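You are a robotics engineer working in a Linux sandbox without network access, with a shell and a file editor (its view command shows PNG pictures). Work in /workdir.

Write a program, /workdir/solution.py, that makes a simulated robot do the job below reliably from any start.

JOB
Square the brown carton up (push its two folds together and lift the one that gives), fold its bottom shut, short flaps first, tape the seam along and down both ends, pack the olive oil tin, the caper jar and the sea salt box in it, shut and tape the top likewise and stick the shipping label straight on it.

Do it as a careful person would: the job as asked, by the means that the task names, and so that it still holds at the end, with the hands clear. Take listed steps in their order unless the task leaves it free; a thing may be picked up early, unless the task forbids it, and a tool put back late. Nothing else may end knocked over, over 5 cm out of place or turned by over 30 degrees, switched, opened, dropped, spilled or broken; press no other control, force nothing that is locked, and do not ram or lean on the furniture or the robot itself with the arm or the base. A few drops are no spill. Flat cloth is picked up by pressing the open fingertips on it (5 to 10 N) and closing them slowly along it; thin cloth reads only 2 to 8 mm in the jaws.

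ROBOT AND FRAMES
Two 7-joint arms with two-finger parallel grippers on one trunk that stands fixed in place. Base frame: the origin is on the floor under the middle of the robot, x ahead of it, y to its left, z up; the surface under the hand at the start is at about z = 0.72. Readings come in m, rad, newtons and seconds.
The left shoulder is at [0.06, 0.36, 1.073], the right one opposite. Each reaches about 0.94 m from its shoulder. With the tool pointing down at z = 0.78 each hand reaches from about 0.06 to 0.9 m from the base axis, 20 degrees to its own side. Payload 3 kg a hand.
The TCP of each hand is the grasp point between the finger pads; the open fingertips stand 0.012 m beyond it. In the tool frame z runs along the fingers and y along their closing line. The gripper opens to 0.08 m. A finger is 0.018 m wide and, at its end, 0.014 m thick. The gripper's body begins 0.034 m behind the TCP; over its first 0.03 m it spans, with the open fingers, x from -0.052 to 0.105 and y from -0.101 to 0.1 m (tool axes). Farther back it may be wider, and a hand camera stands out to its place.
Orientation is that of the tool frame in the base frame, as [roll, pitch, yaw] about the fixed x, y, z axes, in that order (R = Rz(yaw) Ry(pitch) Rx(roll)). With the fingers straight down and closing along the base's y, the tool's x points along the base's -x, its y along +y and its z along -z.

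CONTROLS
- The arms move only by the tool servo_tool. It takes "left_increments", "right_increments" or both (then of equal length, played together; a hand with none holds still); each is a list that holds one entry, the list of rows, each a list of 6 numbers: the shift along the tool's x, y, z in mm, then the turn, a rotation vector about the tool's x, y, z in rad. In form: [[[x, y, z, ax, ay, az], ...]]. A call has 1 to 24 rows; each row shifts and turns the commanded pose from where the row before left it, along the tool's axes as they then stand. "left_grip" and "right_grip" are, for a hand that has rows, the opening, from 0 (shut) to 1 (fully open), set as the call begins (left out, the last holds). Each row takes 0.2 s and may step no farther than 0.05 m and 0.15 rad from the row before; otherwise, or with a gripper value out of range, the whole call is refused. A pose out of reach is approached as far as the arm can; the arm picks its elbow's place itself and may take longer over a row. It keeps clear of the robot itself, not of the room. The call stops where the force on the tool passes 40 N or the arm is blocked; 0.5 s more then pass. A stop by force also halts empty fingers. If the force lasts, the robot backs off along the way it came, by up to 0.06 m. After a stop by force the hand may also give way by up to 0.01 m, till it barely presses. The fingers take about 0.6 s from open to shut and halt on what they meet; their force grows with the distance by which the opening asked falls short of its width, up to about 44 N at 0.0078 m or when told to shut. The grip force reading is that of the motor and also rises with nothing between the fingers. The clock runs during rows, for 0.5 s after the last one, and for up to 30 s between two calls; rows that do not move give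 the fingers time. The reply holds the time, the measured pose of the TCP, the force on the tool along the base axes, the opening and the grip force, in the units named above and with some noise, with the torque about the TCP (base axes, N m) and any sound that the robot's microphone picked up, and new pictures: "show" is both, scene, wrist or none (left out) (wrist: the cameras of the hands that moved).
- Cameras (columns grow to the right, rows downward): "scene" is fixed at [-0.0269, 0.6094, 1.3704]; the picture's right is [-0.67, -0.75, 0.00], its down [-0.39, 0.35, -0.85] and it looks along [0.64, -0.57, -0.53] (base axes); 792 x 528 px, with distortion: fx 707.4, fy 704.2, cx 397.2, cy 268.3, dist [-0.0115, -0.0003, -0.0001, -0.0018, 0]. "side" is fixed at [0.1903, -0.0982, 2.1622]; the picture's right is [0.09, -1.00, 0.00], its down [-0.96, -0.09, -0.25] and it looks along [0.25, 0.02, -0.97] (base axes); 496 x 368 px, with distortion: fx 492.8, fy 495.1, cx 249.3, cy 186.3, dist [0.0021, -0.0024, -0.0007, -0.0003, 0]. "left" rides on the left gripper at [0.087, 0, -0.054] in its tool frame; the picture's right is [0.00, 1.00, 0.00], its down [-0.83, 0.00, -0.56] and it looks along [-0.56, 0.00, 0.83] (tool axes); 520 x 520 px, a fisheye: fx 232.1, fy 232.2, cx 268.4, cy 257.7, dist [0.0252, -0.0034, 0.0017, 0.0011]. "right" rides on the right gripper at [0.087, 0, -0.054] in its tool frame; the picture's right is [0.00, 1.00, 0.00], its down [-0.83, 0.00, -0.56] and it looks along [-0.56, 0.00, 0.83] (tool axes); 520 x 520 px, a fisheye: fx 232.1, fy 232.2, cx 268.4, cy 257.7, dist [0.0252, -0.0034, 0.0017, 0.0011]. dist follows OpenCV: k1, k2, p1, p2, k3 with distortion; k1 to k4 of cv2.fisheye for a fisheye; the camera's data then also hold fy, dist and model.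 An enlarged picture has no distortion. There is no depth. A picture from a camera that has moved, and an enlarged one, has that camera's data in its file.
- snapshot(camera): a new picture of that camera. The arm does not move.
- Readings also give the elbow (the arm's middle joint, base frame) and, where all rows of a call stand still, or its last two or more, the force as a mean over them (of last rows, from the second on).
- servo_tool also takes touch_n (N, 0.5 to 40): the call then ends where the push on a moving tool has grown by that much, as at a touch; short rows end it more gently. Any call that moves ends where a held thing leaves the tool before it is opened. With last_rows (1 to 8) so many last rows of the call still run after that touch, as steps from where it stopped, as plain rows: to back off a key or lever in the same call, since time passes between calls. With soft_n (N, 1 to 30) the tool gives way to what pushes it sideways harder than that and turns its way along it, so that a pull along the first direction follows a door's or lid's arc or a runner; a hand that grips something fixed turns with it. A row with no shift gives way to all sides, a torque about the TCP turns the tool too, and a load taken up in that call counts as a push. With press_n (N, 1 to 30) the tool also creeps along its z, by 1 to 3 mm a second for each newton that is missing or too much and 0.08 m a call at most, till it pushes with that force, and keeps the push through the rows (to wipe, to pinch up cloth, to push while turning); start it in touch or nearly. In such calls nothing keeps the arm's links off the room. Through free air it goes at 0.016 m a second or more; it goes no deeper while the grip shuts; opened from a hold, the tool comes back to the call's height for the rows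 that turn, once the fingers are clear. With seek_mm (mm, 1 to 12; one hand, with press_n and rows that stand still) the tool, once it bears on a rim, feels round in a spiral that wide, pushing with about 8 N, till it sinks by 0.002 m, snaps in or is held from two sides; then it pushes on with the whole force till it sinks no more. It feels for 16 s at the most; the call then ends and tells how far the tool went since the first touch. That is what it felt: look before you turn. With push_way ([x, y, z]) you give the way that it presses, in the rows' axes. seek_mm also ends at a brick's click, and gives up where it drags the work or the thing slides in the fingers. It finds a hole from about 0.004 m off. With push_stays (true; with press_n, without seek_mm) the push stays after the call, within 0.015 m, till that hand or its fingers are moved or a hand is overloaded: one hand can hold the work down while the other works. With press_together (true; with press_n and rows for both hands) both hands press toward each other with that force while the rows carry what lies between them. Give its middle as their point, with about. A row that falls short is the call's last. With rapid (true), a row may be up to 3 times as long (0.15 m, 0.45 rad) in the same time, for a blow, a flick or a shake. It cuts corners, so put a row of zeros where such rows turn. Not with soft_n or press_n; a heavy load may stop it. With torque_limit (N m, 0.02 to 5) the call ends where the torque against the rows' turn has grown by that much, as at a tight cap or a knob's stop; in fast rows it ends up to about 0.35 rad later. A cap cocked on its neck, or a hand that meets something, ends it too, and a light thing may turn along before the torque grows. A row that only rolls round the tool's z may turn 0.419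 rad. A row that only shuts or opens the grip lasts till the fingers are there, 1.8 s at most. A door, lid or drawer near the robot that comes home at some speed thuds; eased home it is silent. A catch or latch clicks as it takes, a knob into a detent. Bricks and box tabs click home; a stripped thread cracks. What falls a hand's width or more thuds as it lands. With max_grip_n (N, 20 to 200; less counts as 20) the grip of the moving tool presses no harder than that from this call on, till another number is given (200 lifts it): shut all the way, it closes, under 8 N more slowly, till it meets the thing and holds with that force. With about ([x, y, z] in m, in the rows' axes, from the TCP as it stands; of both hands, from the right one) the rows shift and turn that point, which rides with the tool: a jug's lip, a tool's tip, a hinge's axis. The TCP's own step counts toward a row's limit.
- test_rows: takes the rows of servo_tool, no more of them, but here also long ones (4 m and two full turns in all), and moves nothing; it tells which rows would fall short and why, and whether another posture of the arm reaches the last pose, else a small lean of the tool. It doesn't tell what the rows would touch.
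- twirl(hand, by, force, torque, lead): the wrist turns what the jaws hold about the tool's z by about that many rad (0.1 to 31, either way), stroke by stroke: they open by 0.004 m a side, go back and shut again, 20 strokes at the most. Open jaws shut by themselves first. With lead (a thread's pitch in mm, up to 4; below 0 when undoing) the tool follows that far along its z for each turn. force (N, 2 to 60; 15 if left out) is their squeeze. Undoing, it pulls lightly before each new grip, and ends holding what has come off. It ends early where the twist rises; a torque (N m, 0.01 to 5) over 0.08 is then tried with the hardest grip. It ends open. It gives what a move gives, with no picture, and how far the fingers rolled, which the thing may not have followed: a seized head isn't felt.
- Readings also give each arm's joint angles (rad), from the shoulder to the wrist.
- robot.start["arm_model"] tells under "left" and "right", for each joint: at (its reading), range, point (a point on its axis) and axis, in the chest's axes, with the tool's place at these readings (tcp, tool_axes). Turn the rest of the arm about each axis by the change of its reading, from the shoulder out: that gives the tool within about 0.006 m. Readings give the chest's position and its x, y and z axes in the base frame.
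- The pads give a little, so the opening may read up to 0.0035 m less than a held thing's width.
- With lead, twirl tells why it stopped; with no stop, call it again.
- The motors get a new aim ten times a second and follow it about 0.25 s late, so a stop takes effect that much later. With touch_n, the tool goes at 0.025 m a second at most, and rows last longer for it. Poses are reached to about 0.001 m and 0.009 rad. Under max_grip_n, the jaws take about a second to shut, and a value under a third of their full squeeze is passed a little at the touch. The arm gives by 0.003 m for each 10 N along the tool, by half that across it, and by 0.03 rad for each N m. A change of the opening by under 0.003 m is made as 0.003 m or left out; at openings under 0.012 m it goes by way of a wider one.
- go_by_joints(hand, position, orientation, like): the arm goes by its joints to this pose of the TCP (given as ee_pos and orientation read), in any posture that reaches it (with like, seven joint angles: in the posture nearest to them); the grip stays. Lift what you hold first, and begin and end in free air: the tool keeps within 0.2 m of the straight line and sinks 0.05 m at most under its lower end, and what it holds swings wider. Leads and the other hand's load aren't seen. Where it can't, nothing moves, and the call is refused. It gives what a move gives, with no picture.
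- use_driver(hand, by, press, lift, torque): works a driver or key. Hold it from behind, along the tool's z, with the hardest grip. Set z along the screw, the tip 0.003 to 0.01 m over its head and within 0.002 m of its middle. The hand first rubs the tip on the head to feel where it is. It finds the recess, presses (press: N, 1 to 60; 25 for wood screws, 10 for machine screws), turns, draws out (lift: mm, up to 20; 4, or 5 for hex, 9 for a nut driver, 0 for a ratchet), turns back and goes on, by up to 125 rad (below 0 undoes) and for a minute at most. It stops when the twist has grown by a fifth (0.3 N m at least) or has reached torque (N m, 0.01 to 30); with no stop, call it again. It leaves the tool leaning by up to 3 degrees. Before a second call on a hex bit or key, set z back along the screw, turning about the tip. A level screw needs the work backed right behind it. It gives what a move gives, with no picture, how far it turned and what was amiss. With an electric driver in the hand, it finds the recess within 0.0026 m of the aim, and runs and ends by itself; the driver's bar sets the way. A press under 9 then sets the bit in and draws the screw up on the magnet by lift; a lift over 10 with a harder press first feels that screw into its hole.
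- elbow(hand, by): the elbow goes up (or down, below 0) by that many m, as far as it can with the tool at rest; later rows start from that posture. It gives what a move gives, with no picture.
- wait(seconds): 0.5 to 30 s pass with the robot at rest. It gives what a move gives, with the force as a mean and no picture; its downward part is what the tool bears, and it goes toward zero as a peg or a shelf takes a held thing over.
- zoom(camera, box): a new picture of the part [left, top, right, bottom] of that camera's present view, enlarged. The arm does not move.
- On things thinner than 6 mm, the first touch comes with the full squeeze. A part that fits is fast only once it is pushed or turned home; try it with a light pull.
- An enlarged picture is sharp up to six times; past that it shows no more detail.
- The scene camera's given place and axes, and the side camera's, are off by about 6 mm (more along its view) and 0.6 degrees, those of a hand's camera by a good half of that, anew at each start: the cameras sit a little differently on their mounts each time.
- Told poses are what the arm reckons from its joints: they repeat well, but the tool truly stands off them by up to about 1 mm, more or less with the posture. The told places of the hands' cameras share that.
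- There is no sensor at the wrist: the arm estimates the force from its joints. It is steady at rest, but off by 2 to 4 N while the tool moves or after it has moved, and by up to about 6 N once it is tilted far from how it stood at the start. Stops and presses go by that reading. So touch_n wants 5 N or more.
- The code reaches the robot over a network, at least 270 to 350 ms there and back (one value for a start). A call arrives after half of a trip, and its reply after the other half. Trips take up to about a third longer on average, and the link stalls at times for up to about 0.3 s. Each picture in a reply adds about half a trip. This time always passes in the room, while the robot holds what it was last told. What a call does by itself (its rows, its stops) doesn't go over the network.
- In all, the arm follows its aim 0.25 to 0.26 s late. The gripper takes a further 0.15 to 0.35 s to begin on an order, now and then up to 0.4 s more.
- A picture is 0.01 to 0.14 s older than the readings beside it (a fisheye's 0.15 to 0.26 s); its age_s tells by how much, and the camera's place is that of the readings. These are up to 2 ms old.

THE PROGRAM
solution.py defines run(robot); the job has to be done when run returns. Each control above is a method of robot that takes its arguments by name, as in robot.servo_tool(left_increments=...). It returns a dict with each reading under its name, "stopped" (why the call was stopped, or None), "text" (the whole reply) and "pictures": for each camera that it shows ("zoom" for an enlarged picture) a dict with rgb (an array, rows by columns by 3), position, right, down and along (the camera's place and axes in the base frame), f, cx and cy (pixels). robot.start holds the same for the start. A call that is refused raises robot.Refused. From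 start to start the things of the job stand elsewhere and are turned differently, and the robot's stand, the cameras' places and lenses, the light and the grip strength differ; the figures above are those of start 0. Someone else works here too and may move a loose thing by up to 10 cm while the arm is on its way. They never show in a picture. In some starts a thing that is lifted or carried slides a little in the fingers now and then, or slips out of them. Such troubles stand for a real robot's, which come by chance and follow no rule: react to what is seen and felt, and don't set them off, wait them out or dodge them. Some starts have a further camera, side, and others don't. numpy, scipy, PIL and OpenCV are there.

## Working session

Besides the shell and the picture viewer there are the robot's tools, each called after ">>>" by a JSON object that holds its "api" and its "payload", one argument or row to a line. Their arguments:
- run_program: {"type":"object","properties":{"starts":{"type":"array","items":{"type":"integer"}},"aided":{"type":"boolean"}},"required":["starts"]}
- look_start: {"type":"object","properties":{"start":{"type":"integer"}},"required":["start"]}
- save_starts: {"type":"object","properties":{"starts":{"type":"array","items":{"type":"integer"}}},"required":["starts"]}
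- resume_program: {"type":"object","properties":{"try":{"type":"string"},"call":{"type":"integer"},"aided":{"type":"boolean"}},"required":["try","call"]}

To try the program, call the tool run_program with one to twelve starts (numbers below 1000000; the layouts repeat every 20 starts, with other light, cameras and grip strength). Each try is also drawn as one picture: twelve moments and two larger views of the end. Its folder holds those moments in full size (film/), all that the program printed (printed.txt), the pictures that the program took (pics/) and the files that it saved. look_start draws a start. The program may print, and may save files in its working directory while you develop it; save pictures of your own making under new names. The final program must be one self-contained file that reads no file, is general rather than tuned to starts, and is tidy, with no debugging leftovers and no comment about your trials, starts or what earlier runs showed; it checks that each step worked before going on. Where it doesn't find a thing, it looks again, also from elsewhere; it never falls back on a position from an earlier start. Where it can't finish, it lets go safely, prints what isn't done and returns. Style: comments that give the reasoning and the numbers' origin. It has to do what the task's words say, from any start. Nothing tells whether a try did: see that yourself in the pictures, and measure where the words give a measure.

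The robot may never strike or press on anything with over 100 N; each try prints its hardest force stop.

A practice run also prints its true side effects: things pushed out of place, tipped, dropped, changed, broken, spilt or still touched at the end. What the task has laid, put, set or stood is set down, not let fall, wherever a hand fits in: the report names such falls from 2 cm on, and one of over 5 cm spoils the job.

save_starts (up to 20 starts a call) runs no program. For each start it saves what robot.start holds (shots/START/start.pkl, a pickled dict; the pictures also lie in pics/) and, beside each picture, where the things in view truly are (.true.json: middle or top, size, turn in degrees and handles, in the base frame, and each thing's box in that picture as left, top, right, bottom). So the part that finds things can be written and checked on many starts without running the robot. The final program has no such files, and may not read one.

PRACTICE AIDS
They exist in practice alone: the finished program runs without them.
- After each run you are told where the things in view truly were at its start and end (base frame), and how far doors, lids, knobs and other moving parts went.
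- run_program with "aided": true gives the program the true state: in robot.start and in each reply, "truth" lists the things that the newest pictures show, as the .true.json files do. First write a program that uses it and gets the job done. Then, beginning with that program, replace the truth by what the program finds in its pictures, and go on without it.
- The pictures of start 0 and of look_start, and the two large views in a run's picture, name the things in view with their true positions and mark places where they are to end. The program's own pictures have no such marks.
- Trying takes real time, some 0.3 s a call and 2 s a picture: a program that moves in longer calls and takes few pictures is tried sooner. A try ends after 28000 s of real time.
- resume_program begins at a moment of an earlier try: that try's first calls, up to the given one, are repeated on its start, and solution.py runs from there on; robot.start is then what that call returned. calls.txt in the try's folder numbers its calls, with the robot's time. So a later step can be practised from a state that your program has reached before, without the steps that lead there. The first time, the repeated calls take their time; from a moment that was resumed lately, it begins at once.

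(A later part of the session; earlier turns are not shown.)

```bash
cd /workdir; python3 -c "
import json,pickle
for i in range(20):
    s=pickle.load(open(f'shots/{i}/start.pkl','rb'))
    print('==',i,s['left_ee_pos'],s['right_ee_pos'],s['chest position'],s['pictures']['scene']['position'], list(s['pictures']))
    d=json.load(open(f'shots/{i}/pics/000_scene.true.json'))
    for t in d['things']:
        if any(k in t['name'] for k in ['carton','tin','jar','salt box','label','gun']):
            print('   ',{k:v for k,v in t.items() if k not in('box','moves')})
"
python3 -c "
import cv2,numpy as np
for c,n in [('scene',4),('side',4),('right',5),('left',5)]:
    ims=[cv2.imread(f'shots/{i}/pics/000_{c}.png') for i in range(20)]
    h,w=ims[0].shape[:2]
    ims=[cv2.resize(i,(2000//n,int(2000//n*h/w)),interpolation=cv2.INTER_AREA) for i in ims]
    cv2.imwrite(f'/tmp/m_{c}.jpg',np.vstack([np.hstack(ims[k:k+n]) for k in range(0,20,n)]))
"
```

```text
== 0 [0.5691, 0.3318, 1.0269] [0.6466, -0.2494, 1.0528] [-0.0001, -0.0001, 1.0729] [-0.0269  0.6094  1.3704] ['scene', 'right', 'left', 'side']
    {'name': 'brown carton', 'centre': [0.5, -0.024, 0.722], 'size': [0.21, 0.101, 0.004], 'yaw': -61.0, 'tilt': 0, 'foot_top_z': [0.72, 0.723]}
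    {'name': 'olive oil tin', 'centre': [0.42, 0.186, 0.74], 'size': [0.133, 0.054, 0.04], 'yaw': -87.0, 'tilt': 0, 'foot_top_z': [0.72, 0.76]}
    {'name': 'brown carton inside', 'top': [0.461, -0.046, 0.793], 'size': [0.198, 0.128], 'yaw': -61.0}
    {'name': 'caper jar', 'centre': [0.762, 0.175, 0.753], 'size': [0.052, 0.052, 0.065], 'yaw': -163.0, 'tilt': 0, 'foot_top_z': [0.72, 0.785]}
    {'name': 'sea salt box', 'centre': [0.631, 0.162, 0.74], 'size': [0.08, 0.054, 0.04], 'yaw': 100.0, 'tilt': 0, 'foot_top_z': [0.72, 0.76]}
    {'name': 'shipping label', 'centre': [0.782, 0.058, 0.795], 'size': [0.076, 0.114, 0.0], 'yaw': -89.0, 'tilt': 0, 'foot_top_z': [0.794, 0.796]}
    {'name': 'red tape gun', 'centre': [0.555, -0.354, 0.749], 'size': [0.307, 0.125, 0.058], 'yaw': 11.0, 'tilt': 0, 'foot_top_z': [0.72, 0.778], 'handles': [[0.466, -0.389, 0.749]]}
    {'name': 'brown carton back wall', 'centre': [0.568, -0.146, 0.731], 'axis': [-0.87, -0.49, 0.0], 'pivot': [0.62, -0.238, 0.729], 'now': 178.0, 'shut_open': [90.0, 0.0]}
== 1 [0.5246, 0.136, 0.9919] [0.5086, -0.2857, 1.0452] [-0.0, 0.0001, 1.0729] [ 0.1502 -0.7969  1.424 ] ['scene', 'right', 'left', 'side']
    {'name': 'brown carton', 'centre': [0.524, -0.131, 0.722], 'size': [0.21, 0.101, 0.004], 'yaw': -102.0, 'tilt': 0, 'foot_top_z': [0.72, 0.723]}
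    {'name': 'olive oil tin', 'centre': [0.454, 0.08, 0.74], 'size': [0.133, 0.054, 0.04], 'yaw': -110.0, 'tilt': 0, 'foot_top_z': [0.72, 0.76]}
    {'name': 'brown carton inside', 'top': [0.481, -0.121, 0.793], 'size': [0.198, 0.128], 'yaw': -102.0}
    {'name': 'caper jar', 'centre': [0.764, 0.087, 0.753], 'size': [0.052, 0.052, 0.065], 'yaw': 89.0, 'tilt': 0, 'foot_top_z': [0.72, 0.785]}
    {'name': 'sea salt box', 'centre': [0.608, 0.108, 0.74], 'size': [0.08, 0.054, 0.04], 'yaw': -26.0, 'tilt': 0, 'foot_top_z': [0.72, 0.76]}
    {'name': 'shipping label', 'centre': [0.711, -0.043, 0.795], 'size': [0.076, 0.114, 0.0], 'yaw': -76.0, 'tilt': 0, 'foot_top_z': [0.794, 0.796]}
    {'name': 'brown carton back wall', 'centre': [0.495, -0.267, 0.731], 'axis': [-0.98, 0.21, 0.0], 'pivot': [0.474, -0.37, 0.729], 'now': 178.0, 'shut_open': [90.0, 0.0]}
    {'name': 'brown carton right wall', 'centre': [0.488, -0.302, 0.724], 'axis': [-0.98, 0.21, 0.0], 'pivot': [0.503, -0.233, 0.723], 'now': 2.0, 'shut_open': [90.0, 0.0]}
    {'name': 'brown carton back top flap', 'centre': [0.58, -0.285, 0.731], 'handles': [[0.607, -0.291, 0.731]], 'axis': [0.21, 0.98, 0.0], 'pivot': [0.545, -0.278, 0.731], 'now': 0.0, 'shut_open': [90.0, 0.0]}
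    {'name': 'brown carton right top flap', 'centre': [0.569, -0.319, 0.724], 'handles': [[0.596, -0.324, 0.724]], 'axis': [-0.21, -0.98, 0.03], 'pivot': [0.534, -0.311, 0.724], 'now': -0.0, 'shut_open': [90.0, 0.0]}
    {'name': 'brown carton back bottom flap', 'centre': [0.411, -0.25, 0.731], 'handles': [[0.377, -0.277, 0.731]], 'axis': [-0.21, -0.98, 0.0], 'pivot': [0.446, -0.257, 0.731], 'now': 0.0, 'shut_open': [90.0, 0.0]}
== 2 [0.4728, 0.2223, 1.0652] [0.6084, -0.1483, 0.9907] [-0.0001, 0.0001, 1.0731] [ 0.2876 -0.6805  1.5087] ['scene', 'right', 'left', 'side']
    {'name': 'brown carton', 'centre': [0.532, -0.028, 0.722], 'size': [0.21, 0.101, 0.004], 'yaw': -72.0, 'tilt': 0, 'foot_top_z': [0.72, 0.723]}
    {'name': 'olive oil tin', 'centre': [0.485, 0.247, 0.74], 'size': [0.133, 0.054, 0.04], 'yaw': 9.0, 'tilt': 0, 'foot_top_z': [0.72, 0.76]}
    {'name': 'brown carton inside', 'top': [0.49, -0.042, 0.793], 'size': [0.198, 0.128], 'yaw': -72.0}
    {'name': 'caper jar', 'centre': [0.587, 0.157, 0.753], 'size': [0.052, 0.052, 0.065], 'yaw': -26.0, 'tilt': 0, 'foot_top_z': [0.72, 0.785]}
    {'name': 'sea salt box', 'centre': [0.831, 0.198, 0.74], 'size': [0.08, 0.054, 0.04], 'yaw': 160.0, 'tilt': 0, 'foot_top_z': [0.72, 0.76]}
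    {'name': 'shipping label', 'centre': [0.747, 0.074, 0.795], 'size': [0.076, 0.114, 0.0], 'yaw': -87.0, 'tilt': 0, 'foot_top_z': [0.794, 0.796]}
    {'name': 'brown carton back wall', 'centre': [0.575, -0.161, 0.731], 'axis': [-0.95, -0.31, 0.0], 'pivot': [0.607, -0.261, 0.729], 'now': 178.0, 'shut_open': [90.0, 0.0]}
    {'name': 'brown carton back top flap', 'centre': [0.657, -0.135, 0.731], 'handles': [[0.683, -0.127, 0.731]], 'axis': [-0.31, 0.95, 0.0], 'pivot': [0.623, -0.146, 0.731], 'now': 0.0, 'shut_open': [90.0, 0.0]}
    {'name': 'brown carton right wall', 'centre': [0.586, -0.195, 0.724], 'axis': [-0.95, -0.31, 0.0], 'pivot': [0.564, -0.128, 0.723], 'now': 2.0, 'shut_open': [90.0, 0.0]}
    {'name': 'brown carton right top flap', 'centre': [0.664, -0.17, 0.724], 'handles': [[0.69, -0.161, 0.724]], 'axis': [0.31, -0.95, 0.03], 'pivot': [0.63, -0.18, 0.724], 'now': -0.0, 'shut_open': [90.0, 0.0]}
    {'name': 'brown carton back bottom flap', 'centre': [0.493, -0.188, 0.731], 'handles': [[0.477, -0.228, 0.731]], 'axis': [0.31, -0.95, 0.0], 'pivot': [0.527, -0.177, 0.731], 'now': 0.0, 'shut_open': [90.0, 0.0]}
    {'name': 'brown carton right bottom flap', 'centre': [0.507, -0.22, 0.724], 'handles': [[0.474, -0.207, 0.723]], 'axis': [-0.31, 0.95, -0.03], 'pivot': [0.541, -0.209, 0.724], 'now': -0.0, 'shut_open': [90.0, 0.0]}
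    {'name': 'brown carton front top flap', 'centre': [0.614, -0.002, 0.722], 'handles': [[0.64, 0.007, 0.722]], 'axis': [0.31, -0.95, 0.0], 'pivot': [0.58, -0.013, 0.722], 'now': 0.0, 'shut_open': [90.0, 0.0]}
    {'name': 'brown carton left wall', 'centre': [0.521, 0.005, 0.728], 'axis': [-0.95, -0.31, 0.0], 'pivot': [0.543, -0.061, 0.729], 'now': 2.0, 'shut_open': [90.0, 0.0]}
    {'name': 'brown carton left top flap', 'centre': [0.6, 0.031, 0.728], 'handles': [[0.626, 0.039, 0.728]], 'axis': [-0.31, 0.95, -0.03], 'pivot': [0.566, 0.02, 0.728], 'now': 0.0, 'shut_open': [90.0, 0.0]}
    {'name': 'brown carton front bottom flap', 'centre': [0.45, -0.054, 0.722], 'handles': [[0.414, -0.03, 0.722]], 'axis': [-0.31, 0.95, 0.0], 'pivot': [0.484, -0.044, 0.722], 'now': 0.0, 'shut_open': [90.0, 0.0]}
== 3 [0.6397, 0.1518, 1.0562] [0.468, -0.3128, 1.0076] [-0.0002, 0.0001, 1.0729] [0.1049 0.2243 1.6183] ['scene', 'right', 'left', 'side']
    {'name': 'brown carton', 'centre': [0.481, -0.206, 0.722], 'size': [0.21, 0.101, 0.004], 'yaw': -63.0, 'tilt': 0, 'foot_top_z': [0.72, 0.723]}
    {'name': 'olive oil tin', 'centre': [0.469, 0.108, 0.74], 'size': [0.133, 0.054, 0.04], 'yaw': 25.0, 'tilt': 0, 'foot_top_z': [0.72, 0.76]}
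    {'name': 'brown carton inside', 'top': [0.442, -0.226, 0.793], 'size': [0.198, 0.128], 'yaw': -63.0}
    {'name': 'caper jar', 'centre': [0.479, -0.016, 0.753], 'size': [0.052, 0.052, 0.065], 'yaw': 133.0, 'tilt': 0, 'foot_top_z': [0.72, 0.785]}
    {'name': 'sea salt box', 'centre': [0.794, 0.011, 0.74], 'size': [0.08, 0.054, 0.04], 'yaw': -42.0, 'tilt': 0, 'foot_top_z': [0.72, 0.76]}
    {'name': 'shipping label', 'centre': [0.729, -0.117, 0.795], 'size': [0.076, 0.114, 0.0], 'yaw': -98.0, 'tilt': 0, 'foot_top_z': [0.794, 0.796]}
    {'name': 'brown carton back bottom flap', 'centre': [0.468, -0.37, 0.731], 'handles': [[0.459, -0.412, 0.731]], 'axis': [0.45, -0.89, 0.0], 'pivot': [0.5, -0.353, 0.731], 'now': 0.0, 'shut_open': [90.0, 0.0]}
    {'name': 'brown carton back wall', 'centre': [0.545, -0.33, 0.731], 'axis': [-0.89, -0.45, 0.0], 'pivot': [0.593, -0.424, 0.729], 'now': 178.0, 'shut_open': [90.0, 0.0]}
    {'name': 'brown carton front bottom flap', 'centre': [0.405, -0.245, 0.722], 'handles': [[0.365, -0.227, 0.722]], 'axis': [-0.45, 0.89, 0.0], 'pivot': [0.436, -0.229, 0.722], 'now': 0.0, 'shut_open': [90.0, 0.0]}
    {'name': 'brown carton left bottom flap', 'centre': [0.392, -0.212, 0.728], 'handles': [[0.378, -0.244, 0.729]], 'axis': [0.45, -0.89, 0.03], 'pivot': [0.424, -0.196, 0.728], 'now': 0.0, 'shut_open': [90.0, 0.0]}
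    {'name': 'brown carton left wall', 'centre': [0.465, -0.174, 0.728], 'axis': [-0.89, -0.45, 0.0], 'pivot': [0.497, -0.237, 0.729], 'now': 2.0, 'shut_open': [90.0, 0.0]}
    {'name': 'brown carton back top flap', 'centre': [0.622, -0.291, 0.731], 'handles': [[0.646, -0.279, 0.731]], 'axis': [-0.45, 0.89, 0.0], 'pivot': [0.59, -0.307, 0.731], 'now': 0.0, 'shut_open': [90.0, 0.0]}
    {'name': 'brown carton front top flap', 'centre': [0.558, -0.166, 0.722], 'handles': [[0.583, -0.154, 0.722]], 'axis': [0.45, -0.89, 0.0], 'pivot': [0.527, -0.183, 0.722], 'now': 0.0, 'shut_open': [90.0, 0.0]}
== 4 [0.4923, 0.2611, 0.9757] [0.6101, -0.1519, 1.0398] [-0.0, -0.0, 1.0729] [ 0.1578 -0.9551  1.757 ] ['scene', 'right', 'left', 'side']
    {'name': 'brown carton', 'centre': [0.552, -0.034, 0.722], 'size': [0.21, 0.101, 0.004], 'yaw': -95.0, 'tilt': 0, 'foot_top_z': [0.72, 0.723]}
    {'name': 'olive oil tin', 'centre': [0.421, 0.143, 0.74], 'size': [0.133, 0.054, 0.04], 'yaw': -178.0, 'tilt': 0, 'foot_top_z': [0.72, 0.76]}
    {'name': 'brown carton inside', 'top': [0.508, -0.03, 0.793], 'size': [0.198, 0.128], 'yaw': -95.0}
    {'name': 'caper jar', 'centre': [0.358, 0.236, 0.753], 'size': [0.052, 0.052, 0.065], 'yaw': 135.0, 'tilt': 0, 'foot_top_z': [0.72, 0.785]}
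    {'name': 'sea salt box', 'centre': [0.583, 0.157, 0.74], 'size': [0.08, 0.054, 0.04], 'yaw': -43.0, 'tilt': 0, 'foot_top_z': [0.72, 0.76]}
    {'name': 'shipping label', 'centre': [0.704, 0.076, 0.795], 'size': [0.076, 0.114, 0.0], 'yaw': -69.0, 'tilt': 0, 'foot_top_z': [0.794, 0.796]}
    {'name': 'brown carton back top flap', 'centre': [0.626, -0.181, 0.731], 'handles': [[0.653, -0.183, 0.731]], 'axis': [0.09, 1.0, 0.0], 'pivot': [0.59, -0.177, 0.731], 'now': 0.0, 'shut_open': [90.0, 0.0]}
    {'name': 'brown carton back wall', 'centre': [0.54, -0.173, 0.731], 'axis': [-1.0, 0.09, 0.0], 'pivot': [0.531, -0.277, 0.729], 'now': 178.0, 'shut_open': [90.0, 0.0]}
== 5 [0.5395, 0.1689, 0.9781] [0.5765, -0.2019, 0.9772] [0.0, -0.0, 1.0729] [ 0.395  -0.8583  1.5008] ['scene', 'right', 'left', 'side']
    {'name': 'brown carton', 'centre': [0.518, -0.125, 0.722], 'size': [0.21, 0.101, 0.004], 'yaw': -90.0, 'tilt': 0, 'foot_top_z': [0.72, 0.723]}
    {'name': 'olive oil tin', 'centre': [0.422, 0.16, 0.74], 'size': [0.133, 0.054, 0.04], 'yaw': -38.0, 'tilt': 0, 'foot_top_z': [0.72, 0.76]}
    {'name': 'brown carton inside', 'top': [0.473, -0.125, 0.793], 'size': [0.198, 0.128], 'yaw': -90.0}
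    {'name': 'caper jar', 'centre': [0.596, 0.136, 0.753], 'size': [0.052, 0.052, 0.065], 'yaw': -19.0, 'tilt': 0, 'foot_top_z': [0.72, 0.785]}
    {'name': 'sea salt box', 'centre': [0.755, 0.088, 0.74], 'size': [0.08, 0.054, 0.04], 'yaw': -99.0, 'tilt': 0, 'foot_top_z': [0.72, 0.76]}
    {'name': 'shipping label', 'centre': [0.743, -0.045, 0.795], 'size': [0.076, 0.114, 0.0], 'yaw': -90.0, 'tilt': 0, 'foot_top_z': [0.794, 0.796]}
    {'name': 'brown carton back top flap', 'centre': [0.604, -0.265, 0.731], 'handles': [[0.631, -0.265, 0.731]], 'axis': [0.0, 1.0, 0.0], 'pivot': [0.569, -0.265, 0.731], 'now': 0.0, 'shut_open': [90.0, 0.0]}
    {'name': 'brown carton back wall', 'centre': [0.518, -0.265, 0.731], 'axis': [-1.0, 0.0, 0.0], 'pivot': [0.518, -0.37, 0.729], 'now': 178.0, 'shut_open': [90.0, 0.0]}
    {'name': 'brown carton front top flap', 'centre': [0.604, -0.125, 0.722], 'handles': [[0.632, -0.125, 0.722]], 'axis': [0.0, -1.0, 0.0], 'pivot': [0.569, -0.125, 0.722], 'now': 0.0, 'shut_open': [90.0, 0.0]}
    {'name': 'brown carton right top flap', 'centre': [0.6, -0.3, 0.724], 'handles': [[0.628, -0.3, 0.724]], 'axis': [0.0, -1.0, 0.03], 'pivot': [0.565, -0.3, 0.724], 'now': -0.0, 'shut_open': [90.0, 0.0]}
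    {'name': 'brown carton left top flap', 'centre': [0.6, -0.09, 0.728], 'handles': [[0.628, -0.09, 0.728]], 'axis': [0.0, 1.0, -0.03], 'pivot': [0.565, -0.09, 0.728], 'now': 0.0, 'shut_open': [90.0, 0.0]}
    {'name': 'brown carton right wall', 'centre': [0.518, -0.3, 0.724], 'axis': [-1.0, 0.0, 0.0], 'pivot': [0.518, -0.23, 0.723], 'now': 2.0, 'shut_open': [90.0, 0.0]}
    {'name': 'brown carton left wall', 'centre': [0.518, -0.09, 0.728], 'axis': [-1.0, 0.0, 0.0], 'pivot': [0.518, -0.16, 0.729], 'now': 2.0, 'shut_open': [90.0, 0.0]}
== 6 [0.5163, 0.3045, 1.0535] [0.6181, -0.2039, 1.0355] [-0.0001, 0.0001, 1.073] [ 0.2372 -0.7374  1.4314] ['scene', 'right', 'left', 'side']
    {'name': 'brown carton', 'centre': [0.476, -0.036, 0.722], 'size': [0.21, 0.101, 0.004], 'yaw': -91.0, 'tilt': 0, 'foot_top_z': [0.72, 0.723]}
    {'name': 'olive oil tin', 'centre': [0.474, 0.214, 0.74], 'size': [0.133, 0.054, 0.04], 'yaw': -140.0, 'tilt': 0, 'foot_top_z': [0.72, 0.76]}
    {'name': 'brown carton inside', 'top': [0.431, -0.035, 0.793], 'size': [0.198, 0.128], 'yaw': -91.0}
    {'name': 'caper jar', 'centre': [0.593, 0.118, 0.753], 'size': [0.052, 0.052, 0.065], 'yaw': 103.0, 'tilt': 0, 'foot_top_z': [0.72, 0.785]}
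    {'name': 'sea salt box', 'centre': [0.72, 0.187, 0.74], 'size': [0.08, 0.054, 0.04], 'yaw': 168.0, 'tilt': 0, 'foot_top_z': [0.72, 0.76]}
    {'name': 'shipping label', 'centre': [0.716, -0.039, 0.795], 'size': [0.076, 0.114, 0.0], 'yaw': -111.0, 'tilt': 0, 'foot_top_z': [0.794, 0.796]}
    {'name': 'brown carton back top flap', 'centre': [0.561, -0.177, 0.731], 'handles': [[0.588, -0.177, 0.731]], 'axis': [0.01, 1.0, 0.0], 'pivot': [0.525, -0.176, 0.731], 'now': 0.0, 'shut_open': [90.0, 0.0]}
    {'name': 'brown carton right top flap', 'centre': [0.556, -0.212, 0.724], 'handles': [[0.583, -0.212, 0.724]], 'axis': [-0.01, -1.0, 0.03], 'pivot': [0.52, -0.211, 0.724], 'now': -0.0, 'shut_open': [90.0, 0.0]}
    {'name': 'red tape gun', 'centre': [0.54, -0.366, 0.749], 'size': [0.307, 0.125, 0.058], 'yaw': 9.0, 'tilt': 0, 'foot_top_z': [0.72, 0.778], 'handles': [[0.45, -0.398, 0.749]]}
    {'name': 'brown carton back wall', 'centre': [0.474, -0.176, 0.731], 'axis': [-1.0, 0.01, 0.0], 'pivot': [0.473, -0.281, 0.729], 'now': 178.0, 'shut_open': [90.0, 0.0]}
    {'name': 'label feeder', 'centre': [0.74, -0.048, 0.757], 'size': [0.12, 0.118, 0.075], 'yaw': -111.0, 'tilt': 0, 'foot_top_z': [0.72, 0.795]}
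    {'name': 'brown carton right wall', 'centre': [0.474, -0.211, 0.724], 'axis': [-1.0, 0.01, 0.0], 'pivot': [0.475, -0.141, 0.723], 'now': 2.0, 'shut_open': [90.0, 0.0]}
== 7 [0.5294, 0.1872, 1.0683] [0.5675, -0.3914, 1.0127] [0.0001, 0.0001, 1.073] [ 0.0491 -0.8117  1.4278] ['scene', 'right', 'left', 'side']
    {'name': 'brown carton', 'centre': [0.423, -0.159, 0.722], 'size': [0.21, 0.101, 0.004], 'yaw': -95.0, 'tilt': 0, 'foot_top_z': [0.72, 0.723]}
    {'name': 'olive oil tin', 'centre': [0.4, 0.052, 0.74], 'size': [0.133, 0.054, 0.04], 'yaw': -157.0, 'tilt': 0, 'foot_top_z': [0.72, 0.76]}
    {'name': 'brown carton inside', 'top': [0.378, -0.156, 0.793], 'size': [0.198, 0.128], 'yaw': -95.0}
    {'name': 'caper jar', 'centre': [0.593, -0.019, 0.753], 'size': [0.052, 0.052, 0.065], 'yaw': -117.0, 'tilt': 0, 'foot_top_z': [0.72, 0.785]}
< truncated lines 94-165 >
...ze': [0.052, 0.052, 0.065], 'yaw': -176.0, 'tilt': 0, 'foot_top_z': [0.72, 0.785]}
    {'name': 'sea salt box', 'centre': [0.518, 0.117, 0.74], 'size': [0.08, 0.054, 0.04], 'yaw': -82.0, 'tilt': 0, 'foot_top_z': [0.72, 0.76]}
    {'name': 'shipping label', 'centre': [0.705, -0.035, 0.795], 'size': [0.076, 0.114, 0.0], 'yaw': -78.0, 'tilt': 0, 'foot_top_z': [0.794, 0.796]}
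    {'name': 'brown carton back top flap', 'centre': [0.584, -0.204, 0.731], 'handles': [[0.611, -0.198, 0.731]], 'axis': [-0.23, 0.97, 0.0], 'pivot': [0.549, -0.212, 0.731], 'now': 0.0, 'shut_open': [90.0, 0.0]}
    {'name': 'brown carton back wall', 'centre': [0.5, -0.224, 0.731], 'axis': [-0.97, -0.23, 0.0], 'pivot': [0.524, -0.326, 0.729], 'now': 178.0, 'shut_open': [90.0, 0.0]}
    {'name': 'red tape gun', 'centre': [0.591, -0.417, 0.749], 'size': [0.307, 0.125, 0.058], 'yaw': 11.0, 'tilt': 0, 'foot_top_z': [0.72, 0.778], 'handles': [[0.503, -0.452, 0.749]]}
    {'name': 'label feeder', 'centre': [0.731, -0.029, 0.757], 'size': [0.12, 0.118, 0.075], 'yaw': -78.0, 'tilt': 0, 'foot_top_z': [0.72, 0.795]}
    {'name': 'brown carton front top flap', 'centre': [0.552, -0.068, 0.722], 'handles': [[0.578, -0.062, 0.722]], 'axis': [0.23, -0.97, 0.0], 'pivot': [0.517, -0.076, 0.722], 'now': 0.0, 'shut_open': [90.0, 0.0]}
== 14 [0.5869, 0.1774, 1.0297] [0.5407, -0.3117, 1.0079] [-0.0001, 0.0, 1.0729] [ 0.0498 -0.6608  1.5574] ['scene', 'right', 'left', 'side']
    {'name': 'brown carton', 'centre': [0.484, -0.116, 0.722], 'size': [0.21, 0.101, 0.004], 'yaw': -90.0, 'tilt': 0, 'foot_top_z': [0.72, 0.723]}
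    {'name': 'olive oil tin', 'centre': [0.385, 0.138, 0.74], 'size': [0.133, 0.054, 0.04], 'yaw': -69.0, 'tilt': 0, 'foot_top_z': [0.72, 0.76]}
    {'name': 'brown carton inside', 'top': [0.439, -0.116, 0.793], 'size': [0.198, 0.128], 'yaw': -90.0}
    {'name': 'caper jar', 'centre': [0.311, -0.001, 0.753], 'size': [0.052, 0.052, 0.065], 'yaw': 151.0, 'tilt': 0, 'foot_top_z': [0.72, 0.785]}
    {'name': 'sea salt box', 'centre': [0.618, 0.133, 0.74], 'size': [0.08, 0.054, 0.04], 'yaw': 62.0, 'tilt': 0, 'foot_top_z': [0.72, 0.76]}
    {'name': 'shipping label', 'centre': [0.669, -0.01, 0.795], 'size': [0.076, 0.114, 0.0], 'yaw': -77.0, 'tilt': 0, 'foot_top_z': [0.794, 0.796]}
    {'name': 'brown carton back top flap', 'centre': [0.571, -0.255, 0.731], 'handles': [[0.598, -0.255, 0.731]], 'axis': [0.0, 1.0, 0.0], 'pivot': [0.535, -0.255, 0.731], 'now': 0.0, 'shut_open': [90.0, 0.0]}
    {'name': 'brown carton right top flap', 'centre': [0.567, -0.29, 0.724], 'handles': [[0.594, -0.29, 0.724]], 'axis': [0.0, -1.0, 0.03], 'pivot': [0.531, -0.29, 0.724], 'now': -0.0, 'shut_open': [90.0, 0.0]}
    {'name': 'brown carton back wall', 'centre': [0.485, -0.255, 0.731], 'axis': [-1.0, 0.0, 0.0], 'pivot': [0.485, -0.36, 0.729], 'now': 178.0, 'shut_open': [90.0, 0.0]}
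    {'name': 'brown carton right wall', 'centre': [0.485, -0.291, 0.724], 'axis': [-1.0, 0.0, 0.0], 'pivot': [0.484, -0.221, 0.723], 'now': 2.0, 'shut_open': [90.0, 0.0]}
    {'name': 'carton leaflet', 'centre': [0.76, -0.351, 0.853], 'size': [0.42, 0.193, 0.265], 'yaw': -91.0, 'tilt': 0, 'foot_top_z': [0.72, 0.985]}
    {'name': 'red tape gun', 'centre': [0.479, -0.462, 0.749], 'size': [0.307, 0.125, 0.058], 'yaw': 11.0, 'tilt': 0, 'foot_top_z': [0.72, 0.778], 'handles': [[0.39, -0.496, 0.749]]}
    {'name': 'brown carton right bottom flap', 'centre': [0.402, -0.291, 0.724], 'handles': [[0.375, -0.269, 0.723]], 'axis': [0.0, 1.0, -0.03], 'pivot': [0.438, -0.291, 0.724], 'now': -0.0, 'shut_open': [90.0, 0.0]}
    {'name': 'brown carton back bottom flap', 'centre': [0.398, -0.256, 0.731], 'handles': [[0.371, -0.29, 0.731]], 'axis': [0.0, -1.0, 0.0], 'pivot': [0.434, -0.256, 0.731], 'now': 0.0, 'shut_open': [90.0, 0.0]}
== 15 [0.4996, 0.2605, 1.0032] [0.473, -0.2147, 1.0085] [0.0002, 0.0, 1.0731] [ 0.3445 -0.746   1.5254] ['scene', 'right', 'left', 'side']
    {'name': 'brown carton', 'centre': [0.549, -0.057, 0.722], 'size': [0.21, 0.101, 0.004], 'yaw': -105.0, 'tilt': 0, 'foot_top_z': [0.72, 0.723]}
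    {'name': 'olive oil tin', 'centre': [0.543, 0.179, 0.74], 'size': [0.133, 0.054, 0.04], 'yaw': -160.0, 'tilt': 0, 'foot_top_z': [0.72, 0.76]}
    {'name': 'brown carton inside', 'top': [0.506, -0.045, 0.793], 'size': [0.198, 0.128], 'yaw': -105.0}
    {'name': 'caper jar', 'centre': [0.679, 0.097, 0.753], 'size': [0.052, 0.052, 0.065], 'yaw': 161.0, 'tilt': 0, 'foot_top_z': [0.72, 0.785]}
    {'name': 'sea salt box', 'centre': [0.836, 0.061, 0.74], 'size': [0.08, 0.054, 0.04], 'yaw': -172.0, 'tilt': 0, 'foot_top_z': [0.72, 0.76]}
    {'name': 'shipping label', 'centre': [0.753, -0.163, 0.795], 'size': [0.076, 0.114, 0.0], 'yaw': -70.0, 'tilt': 0, 'foot_top_z': [0.794, 0.796]}
    {'name': 'brown carton back wall', 'centre': [0.511, -0.192, 0.731], 'axis': [-0.96, 0.27, 0.0], 'pivot': [0.483, -0.293, 0.729], 'now': 178.0, 'shut_open': [90.0, 0.0]}
    {'name': 'brown carton back bottom flap', 'centre': [0.428, -0.169, 0.731], 'handles': [[0.393, -0.194, 0.731]], 'axis': [-0.27, -0.96, 0.0], 'pivot': [0.462, -0.178, 0.731], 'now': 0.0, 'shut_open': [90.0, 0.0]}
    {'name': 'brown carton right wall', 'centre': [0.502, -0.226, 0.724], 'axis': [-0.96, 0.27, 0.0], 'pivot': [0.52, -0.158, 0.723], 'now': 2.0, 'shut_open': [90.0, 0.0]}
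    {'name': 'brown carton right bottom flap', 'centre': [0.422, -0.204, 0.724], 'handles': [[0.402, -0.175, 0.723]], 'axis': [0.27, 0.96, -0.03], 'pivot': [0.457, -0.213, 0.724], 'now': -0.0, 'shut_open': [90.0, 0.0]}
    {'name': 'brown carton back top flap', 'centre': [0.594, -0.215, 0.731], 'handles': [[0.621, -0.222, 0.731]], 'axis': [0.27, 0.96, 0.0], 'pivot': [0.56, -0.205, 0.731], 'now': 0.0, 'shut_open': [90.0, 0.0]}
    {'name': 'brown carton right top flap', 'centre': [0.581, -0.248, 0.724], 'handles': [[0.607, -0.255, 0.724]], 'axis': [-0.27, -0.96, 0.03], 'pivot': [0.547, -0.238, 0.724], 'now': -0.0, 'shut_open': [90.0, 0.0]}
== 16 [0.4807, 0.0671, 0.9997] [0.4007, -0.3284, 1.0245] [0.0, 0.0, 1.0731] [ 0.3577 -0.9215  1.4905] ['scene', 'right', 'left', 'side']
    {'name': 'brown carton', 'centre': [0.446, -0.229, 0.722], 'size': [0.21, 0.101, 0.004], 'yaw': -87.0, 'tilt': 0, 'foot_top_z': [0.72, 0.723]}
    {'name': 'olive oil tin', 'centre': [0.398, -0.017, 0.74], 'size': [0.133, 0.054, 0.04], 'yaw': -57.0, 'tilt': 0, 'foot_top_z': [0.72, 0.76]}
    {'name': 'brown carton inside', 'top': [0.402, -0.232, 0.793], 'size': [0.198, 0.128], 'yaw': -87.0}
    {'name': 'caper jar', 'centre': [0.521, -0.054, 0.753], 'size': [0.052, 0.052, 0.065], 'yaw': -48.0, 'tilt': 0, 'foot_top_z': [0.72, 0.785]}
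    {'name': 'sea salt box', 'centre': [0.545, 0.041, 0.74], 'size': [0.08, 0.054, 0.04], 'yaw': 94.0, 'tilt': 0, 'foot_top_z': [0.72, 0.76]}
    {'name': 'shipping label', 'centre': [0.666, -0.083, 0.795], 'size': [0.076, 0.114, 0.0], 'yaw': -110.0, 'tilt': 0, 'foot_top_z': [0.794, 0.796]}
    {'name': 'brown carton back bottom flap', 'centre': [0.368, -0.374, 0.731], 'handles': [[0.343, -0.409, 0.731]], 'axis': [0.06, -1.0, 0.0], 'pivot': [0.404, -0.372, 0.731], 'now': 0.0, 'shut_open': [90.0, 0.0]}
    {'name': 'brown carton back wall', 'centre': [0.455, -0.369, 0.731], 'axis': [-1.0, -0.06, 0.0], 'pivot': [0.461, -0.474, 0.729], 'now': 178.0, 'shut_open': [90.0, 0.0]}
    {'name': 'brown carton right bottom flap', 'centre': [0.374, -0.409, 0.724], 'handles': [[0.346, -0.388, 0.723]], 'axis': [-0.06, 1.0, -0.03], 'pivot': [0.41, -0.407, 0.724], 'now': -0.0, 'shut_open': [90.0, 0.0]}
    {'name': 'brown carton right wall', 'centre': [0.457, -0.404, 0.724], 'axis': [-1.0, -0.06, 0.0], 'pivot': [0.453, -0.334, 0.723], 'now': 2.0, 'shut_open': [90.0, 0.0]}
    {'name': 'brown carton front bottom flap', 'centre': [0.36, -0.234, 0.722], 'handles': [[0.331, -0.202, 0.722]], 'axis': [-0.06, 1.0, 0.0], 'pivot': [0.396, -0.232, 0.722], 'now': 0.0, 'shut_open': [90.0, 0.0]}
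== 17 [0.6823, 0.1356, 0.9971] [0.5102, -0.383, 1.0167] [-0.0001, 0.0001, 1.0731] [ 0.0178 -1.0065  1.7074] ['scene', 'right', 'left', 'side']
    {'name': 'brown carton', 'centre': [0.487, -0.196, 0.722], 'size': [0.21, 0.101, 0.004], 'yaw': -123.0, 'tilt': 0, 'foot_top_z': [0.72, 0.723]}
    {'name': 'olive oil tin', 'centre': [0.383, 0.035, 0.74], 'size': [0.133, 0.054, 0.04], 'yaw': -125.0, 'tilt': 0, 'foot_top_z': [0.72, 0.76]}
    {'name': 'brown carton inside', 'top': [0.45, -0.172, 0.793], 'size': [0.198, 0.128], 'yaw': -123.0}
    {'name': 'caper jar', 'centre': [0.539, -0.012, 0.753], 'size': [0.052, 0.052, 0.065], 'yaw': 19.0, 'tilt': 0, 'foot_top_z': [0.72, 0.785]}
    {'name': 'sea salt box', 'centre': [0.648, 0.044, 0.74], 'size': [0.08, 0.054, 0.04], 'yaw': -102.0, 'tilt': 0, 'foot_top_z': [0.72, 0.76]}
    {'name': 'shipping label', 'centre': [0.743, -0.061, 0.795], 'size': [0.076, 0.114, 0.0], 'yaw': -85.0, 'tilt': 0, 'foot_top_z': [0.794, 0.796]}
    {'name': 'brown carton back top flap', 'centre': [0.483, -0.36, 0.731], 'handles': [[0.506, -0.375, 0.731]], 'axis': [0.54, 0.84, 0.0], 'pivot': [0.453, -0.341, 0.731], 'now': 0.0, 'shut_open': [90.0, 0.0]}
    {'name': 'red tape gun', 'centre': [0.483, -0.507, 0.749], 'size': [0.307, 0.125, 0.058], 'yaw': 10.0, 'tilt': 0, 'foot_top_z': [0.72, 0.778], 'handles': [[0.393, -0.54, 0.749]]}
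    {'name': 'brown carton right top flap', 'centre': [0.461, -0.387, 0.724], 'handles': [[0.484, -0.402, 0.724]], 'axis': [-0.54, -0.84, 0.03], 'pivot': [0.431, -0.368, 0.724], 'now': -0.0, 'shut_open': [90.0, 0.0]}
    {'name': 'brown carton back wall', 'centre': [0.411, -0.313, 0.731], 'axis': [-0.84, 0.54, 0.0], 'pivot': [0.354, -0.401, 0.729], 'now': 178.0, 'shut_open': [90.0, 0.0]}
    {'name': 'brown carton right wall', 'centre': [0.392, -0.343, 0.724], 'axis': [-0.84, 0.54, 0.0], 'pivot': [0.43, -0.284, 0.723], 'now': 2.0, 'shut_open': [90.0, 0.0]}
    {'name': 'label feeder', 'centre': [0.769, -0.059, 0.757], 'size': [0.12, 0.118, 0.075], 'yaw': -85.0, 'tilt': 0, 'foot_top_z': [0.72, 0.795]}
== 18 [0.529, 0.1868, 1.0043] [0.6145, -0.2421, 0.9843] [-0.0, 0.0002, 1.073] [ 0.0222 -0.7517  1.4321] ['scene', 'right', 'left', 'side']
    {'name': 'brown carton', 'centre': [0.416, -0.123, 0.722], 'size': [0.21, 0.101, 0.004], 'yaw': -92.0, 'tilt': 0, 'foot_top_z': [0.72, 0.723]}
    {'name': 'olive oil tin', 'centre': [0.368, 0.081, 0.74], 'size': [0.133, 0.054, 0.04], 'yaw': 61.0, 'tilt': 0, 'foot_top_z': [0.72, 0.76]}
    {'name': 'brown carton inside', 'top': [0.372, -0.121, 0.793], 'size': [0.198, 0.128], 'yaw': -92.0}
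    {'name': 'caper jar', 'centre': [0.513, 0.087, 0.753], 'size': [0.052, 0.052, 0.065], 'yaw': 38.0, 'tilt': 0, 'foot_top_z': [0.72, 0.785]}
    {'name': 'sea salt box', 'centre': [0.616, 0.091, 0.74], 'size': [0.08, 0.054, 0.04], 'yaw': -162.0, 'tilt': 0, 'foot_top_z': [0.72, 0.76]}
    {'name': 'shipping label', 'centre': [0.647, -0.029, 0.795], 'size': [0.076, 0.114, 0.0], 'yaw': -95.0, 'tilt': 0, 'foot_top_z': [0.794, 0.796]}
    {'name': 'carton leaflet', 'centre': [0.792, -0.326, 0.853], 'size': [0.42, 0.193, 0.265], 'yaw': -91.0, 'tilt': 0, 'foot_top_z': [0.72, 0.985]}
    {'name': 'brown carton back top flap', 'centre': [0.498, -0.265, 0.731], 'handles': [[0.525, -0.266, 0.731]], 'axis': [0.04, 1.0, 0.0], 'pivot': [0.462, -0.264, 0.731], 'now': 0.0, 'shut_open': [90.0, 0.0]}
    {'name': 'brown carton right top flap', 'centre': [0.492, -0.3, 0.724], 'handles': [[0.52, -0.301, 0.724]], 'axis': [-0.04, -1.0, 0.03], 'pivot': [0.457, -0.299, 0.724], 'now': -0.0, 'shut_open': [90.0, 0.0]}
    {'name': 'brown carton front top flap', 'centre': [0.503, -0.126, 0.722], 'handles': [[0.53, -0.127, 0.722]], 'axis': [-0.04, -1.0, 0.0], 'pivot': [0.467, -0.124, 0.722], 'now': 0.0, 'shut_open': [90.0, 0.0]}
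    {'name': 'label feeder', 'centre': [0.673, -0.032, 0.757], 'size': [0.12, 0.118, 0.075], 'yaw': -95.0, 'tilt': 0, 'foot_top_z': [0.72, 0.795]}
== 19 [0.6467, 0.1987, 1.0692] [0.4975, -0.2612, 0.9896] [-0.0, -0.0002, 1.0729] [ 0.8812 -0.6234  1.6318] ['scene', 'right', 'left', 'side']
    {'name': 'brown carton', 'centre': [0.547, -0.127, 0.722], 'size': [0.21, 0.101, 0.004], 'yaw': -88.0, 'tilt': 0, 'foot_top_z': [0.72, 0.723]}
    {'name': 'olive oil tin', 'centre': [0.511, 0.083, 0.74], 'size': [0.133, 0.054, 0.04], 'yaw': -105.0, 'tilt': 0, 'foot_top_z': [0.72, 0.76]}
    {'name': 'brown carton inside', 'top': [0.502, -0.128, 0.793], 'size': [0.198, 0.128], 'yaw': -88.0}
    {'name': 'caper jar', 'centre': [0.617, 0.115, 0.753], 'size': [0.052, 0.052, 0.065], 'yaw': -128.0, 'tilt': 0, 'foot_top_z': [0.72, 0.785]}
    {'name': 'sea salt box', 'centre': [0.771, 0.122, 0.74], 'size': [0.08, 0.054, 0.04], 'yaw': 164.0, 'tilt': 0, 'foot_top_z': [0.72, 0.76]}
    {'name': 'shipping label', 'centre': [0.763, -0.112, 0.795], 'size': [0.076, 0.114, 0.0], 'yaw': -107.0, 'tilt': 0, 'foot_top_z': [0.794, 0.796]}
    {'name': 'brown carton back bottom flap', 'centre': [0.464, -0.269, 0.731], 'handles': [[0.438, -0.304, 0.731]], 'axis': [0.03, -1.0, 0.0], 'pivot': [0.5, -0.268, 0.731], 'now': 0.0, 'shut_open': [90.0, 0.0]}
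    {'name': 'brown carton back wall', 'centre': [0.551, -0.267, 0.731], 'axis': [-1.0, -0.03, 0.0], 'pivot': [0.554, -0.372, 0.729], 'now': 178.0, 'shut_open': [90.0, 0.0]}
    {'name': 'brown carton right wall', 'centre': [0.552, -0.302, 0.724], 'axis': [-1.0, -0.03, 0.0], 'pivot': [0.55, -0.232, 0.723], 'now': 2.0, 'shut_open': [90.0, 0.0]}
    {'name': 'brown carton back top flap', 'centre': [0.637, -0.265, 0.731], 'handles': [[0.664, -0.264, 0.731]], 'axis': [-0.03, 1.0, 0.0], 'pivot': [0.601, -0.266, 0.731], 'now': 0.0, 'shut_open': [90.0, 0.0]}
    {'name': 'brown carton front bottom flap', 'centre': [0.461, -0.129, 0.722], 'handles': [[0.432, -0.096, 0.722]], 'axis': [-0.03, 1.0, 0.0], 'pivot': [0.496, -0.128, 0.722], 'now': 0.0, 'shut_open': [90.0, 0.0]}
    {'name': 'brown carton left bottom flap', 'centre': [0.464, -0.094, 0.728], 'handles': [[0.437, -0.117, 0.729]], 'axis': [0.03, -1.0, 0.03], 'pivot': [0.499, -0.093, 0.728], 'now': 0.0, 'shut_open': [90.0, 0.0]}
    {'name': 'brown carton left wall', 'centre': [0.546, -0.092, 0.728], 'axis': [-1.0, -0.03, 0.0], 'pivot': [0.548, -0.162, 0.729], 'now': 2.0, 'shut_open': [90.0, 0.0]}
    {'name': 'brown carton front top flap', 'centre': [0.633, -0.125, 0.722], 'handles': [[0.66, -0.124, 0.722]], 'axis': [0.03, -1.0, 0.0], 'pivot': [0.598, -0.126, 0.722], 'now': 0.0, 'shut_open': [90.0, 0.0]}
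    {'name': 'red tape gun', 'centre': [0.594, -0.463, 0.749], 'size': [0.307, 0.125, 0.058], 'yaw': 8.0, 'tilt': 0, 'foot_top_z': [0.72, 0.778], 'handles': [[0.504, -0.494, 0.749]]}
    {'name': 'brown carton left top flap', 'centre': [0.628, -0.09, 0.728], 'handles': [[0.656, -0.089, 0.728]], 'axis': [-0.03, 1.0, -0.03], 'pivot': [0.593, -0.091, 0.728], 'now': 0.0, 'shut_open': [90.0, 0.0]}
```

View /tmp/m_scene.jpg

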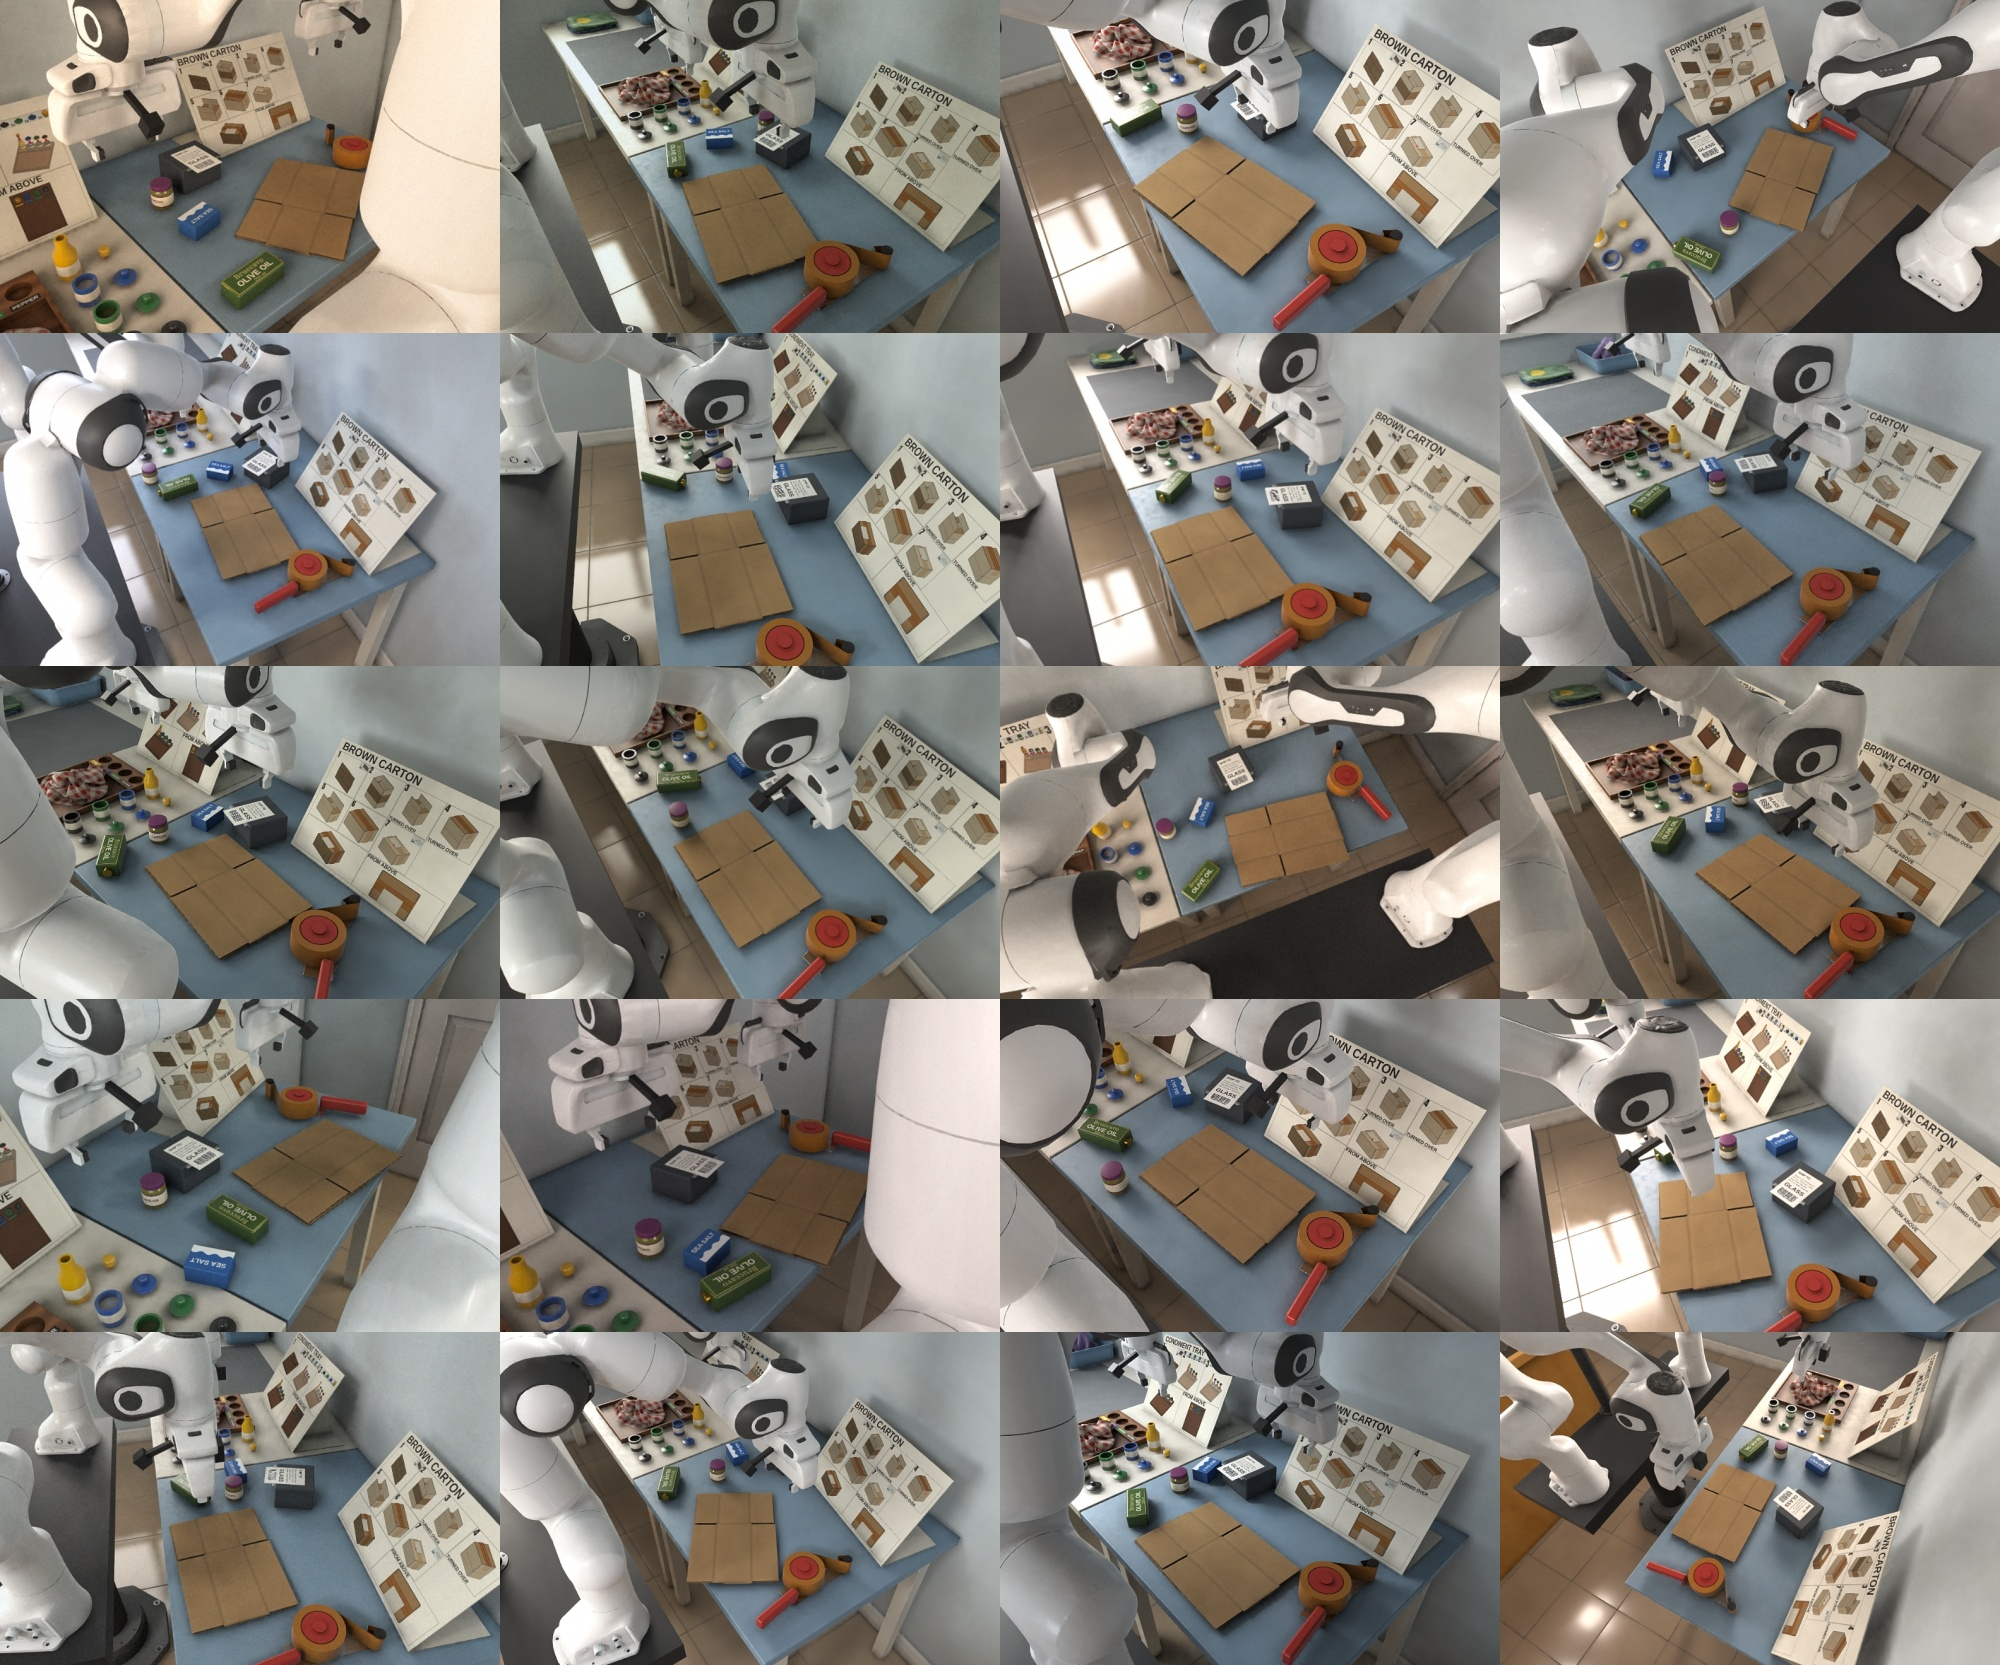

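View /tmp/m_side.jpg

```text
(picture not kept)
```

```bash
cd /workdir; mkdir -p dev; cat > solution.py <<'E'
import numpy as np, cv2, json
def run(robot):
    def z(cam, box, name):
        r = robot.zoom(camera=cam, box=box)
        p = r['pictures']['zoom']
        print(name, p['rgb'].shape, {k:v for k,v in p.items() if k!='rgb'})
        cv2.imwrite(name+'.png', p['rgb'][..., ::-1])
        return r
    r=z('scene',[490,30,792,240],'leafA')
    print(r['text']); print(r.keys())
    for t in r.get('truth',[]): print(t)
    z('scene',[490,190,792,400],'leafB')
    z('scene',[410,330,680,528],'gun')
    z('right',[100,0,420,320],'rz')
    print([m for m in dir(robot) if not m.startswith('_')])
E
```

```text
(no output)
```

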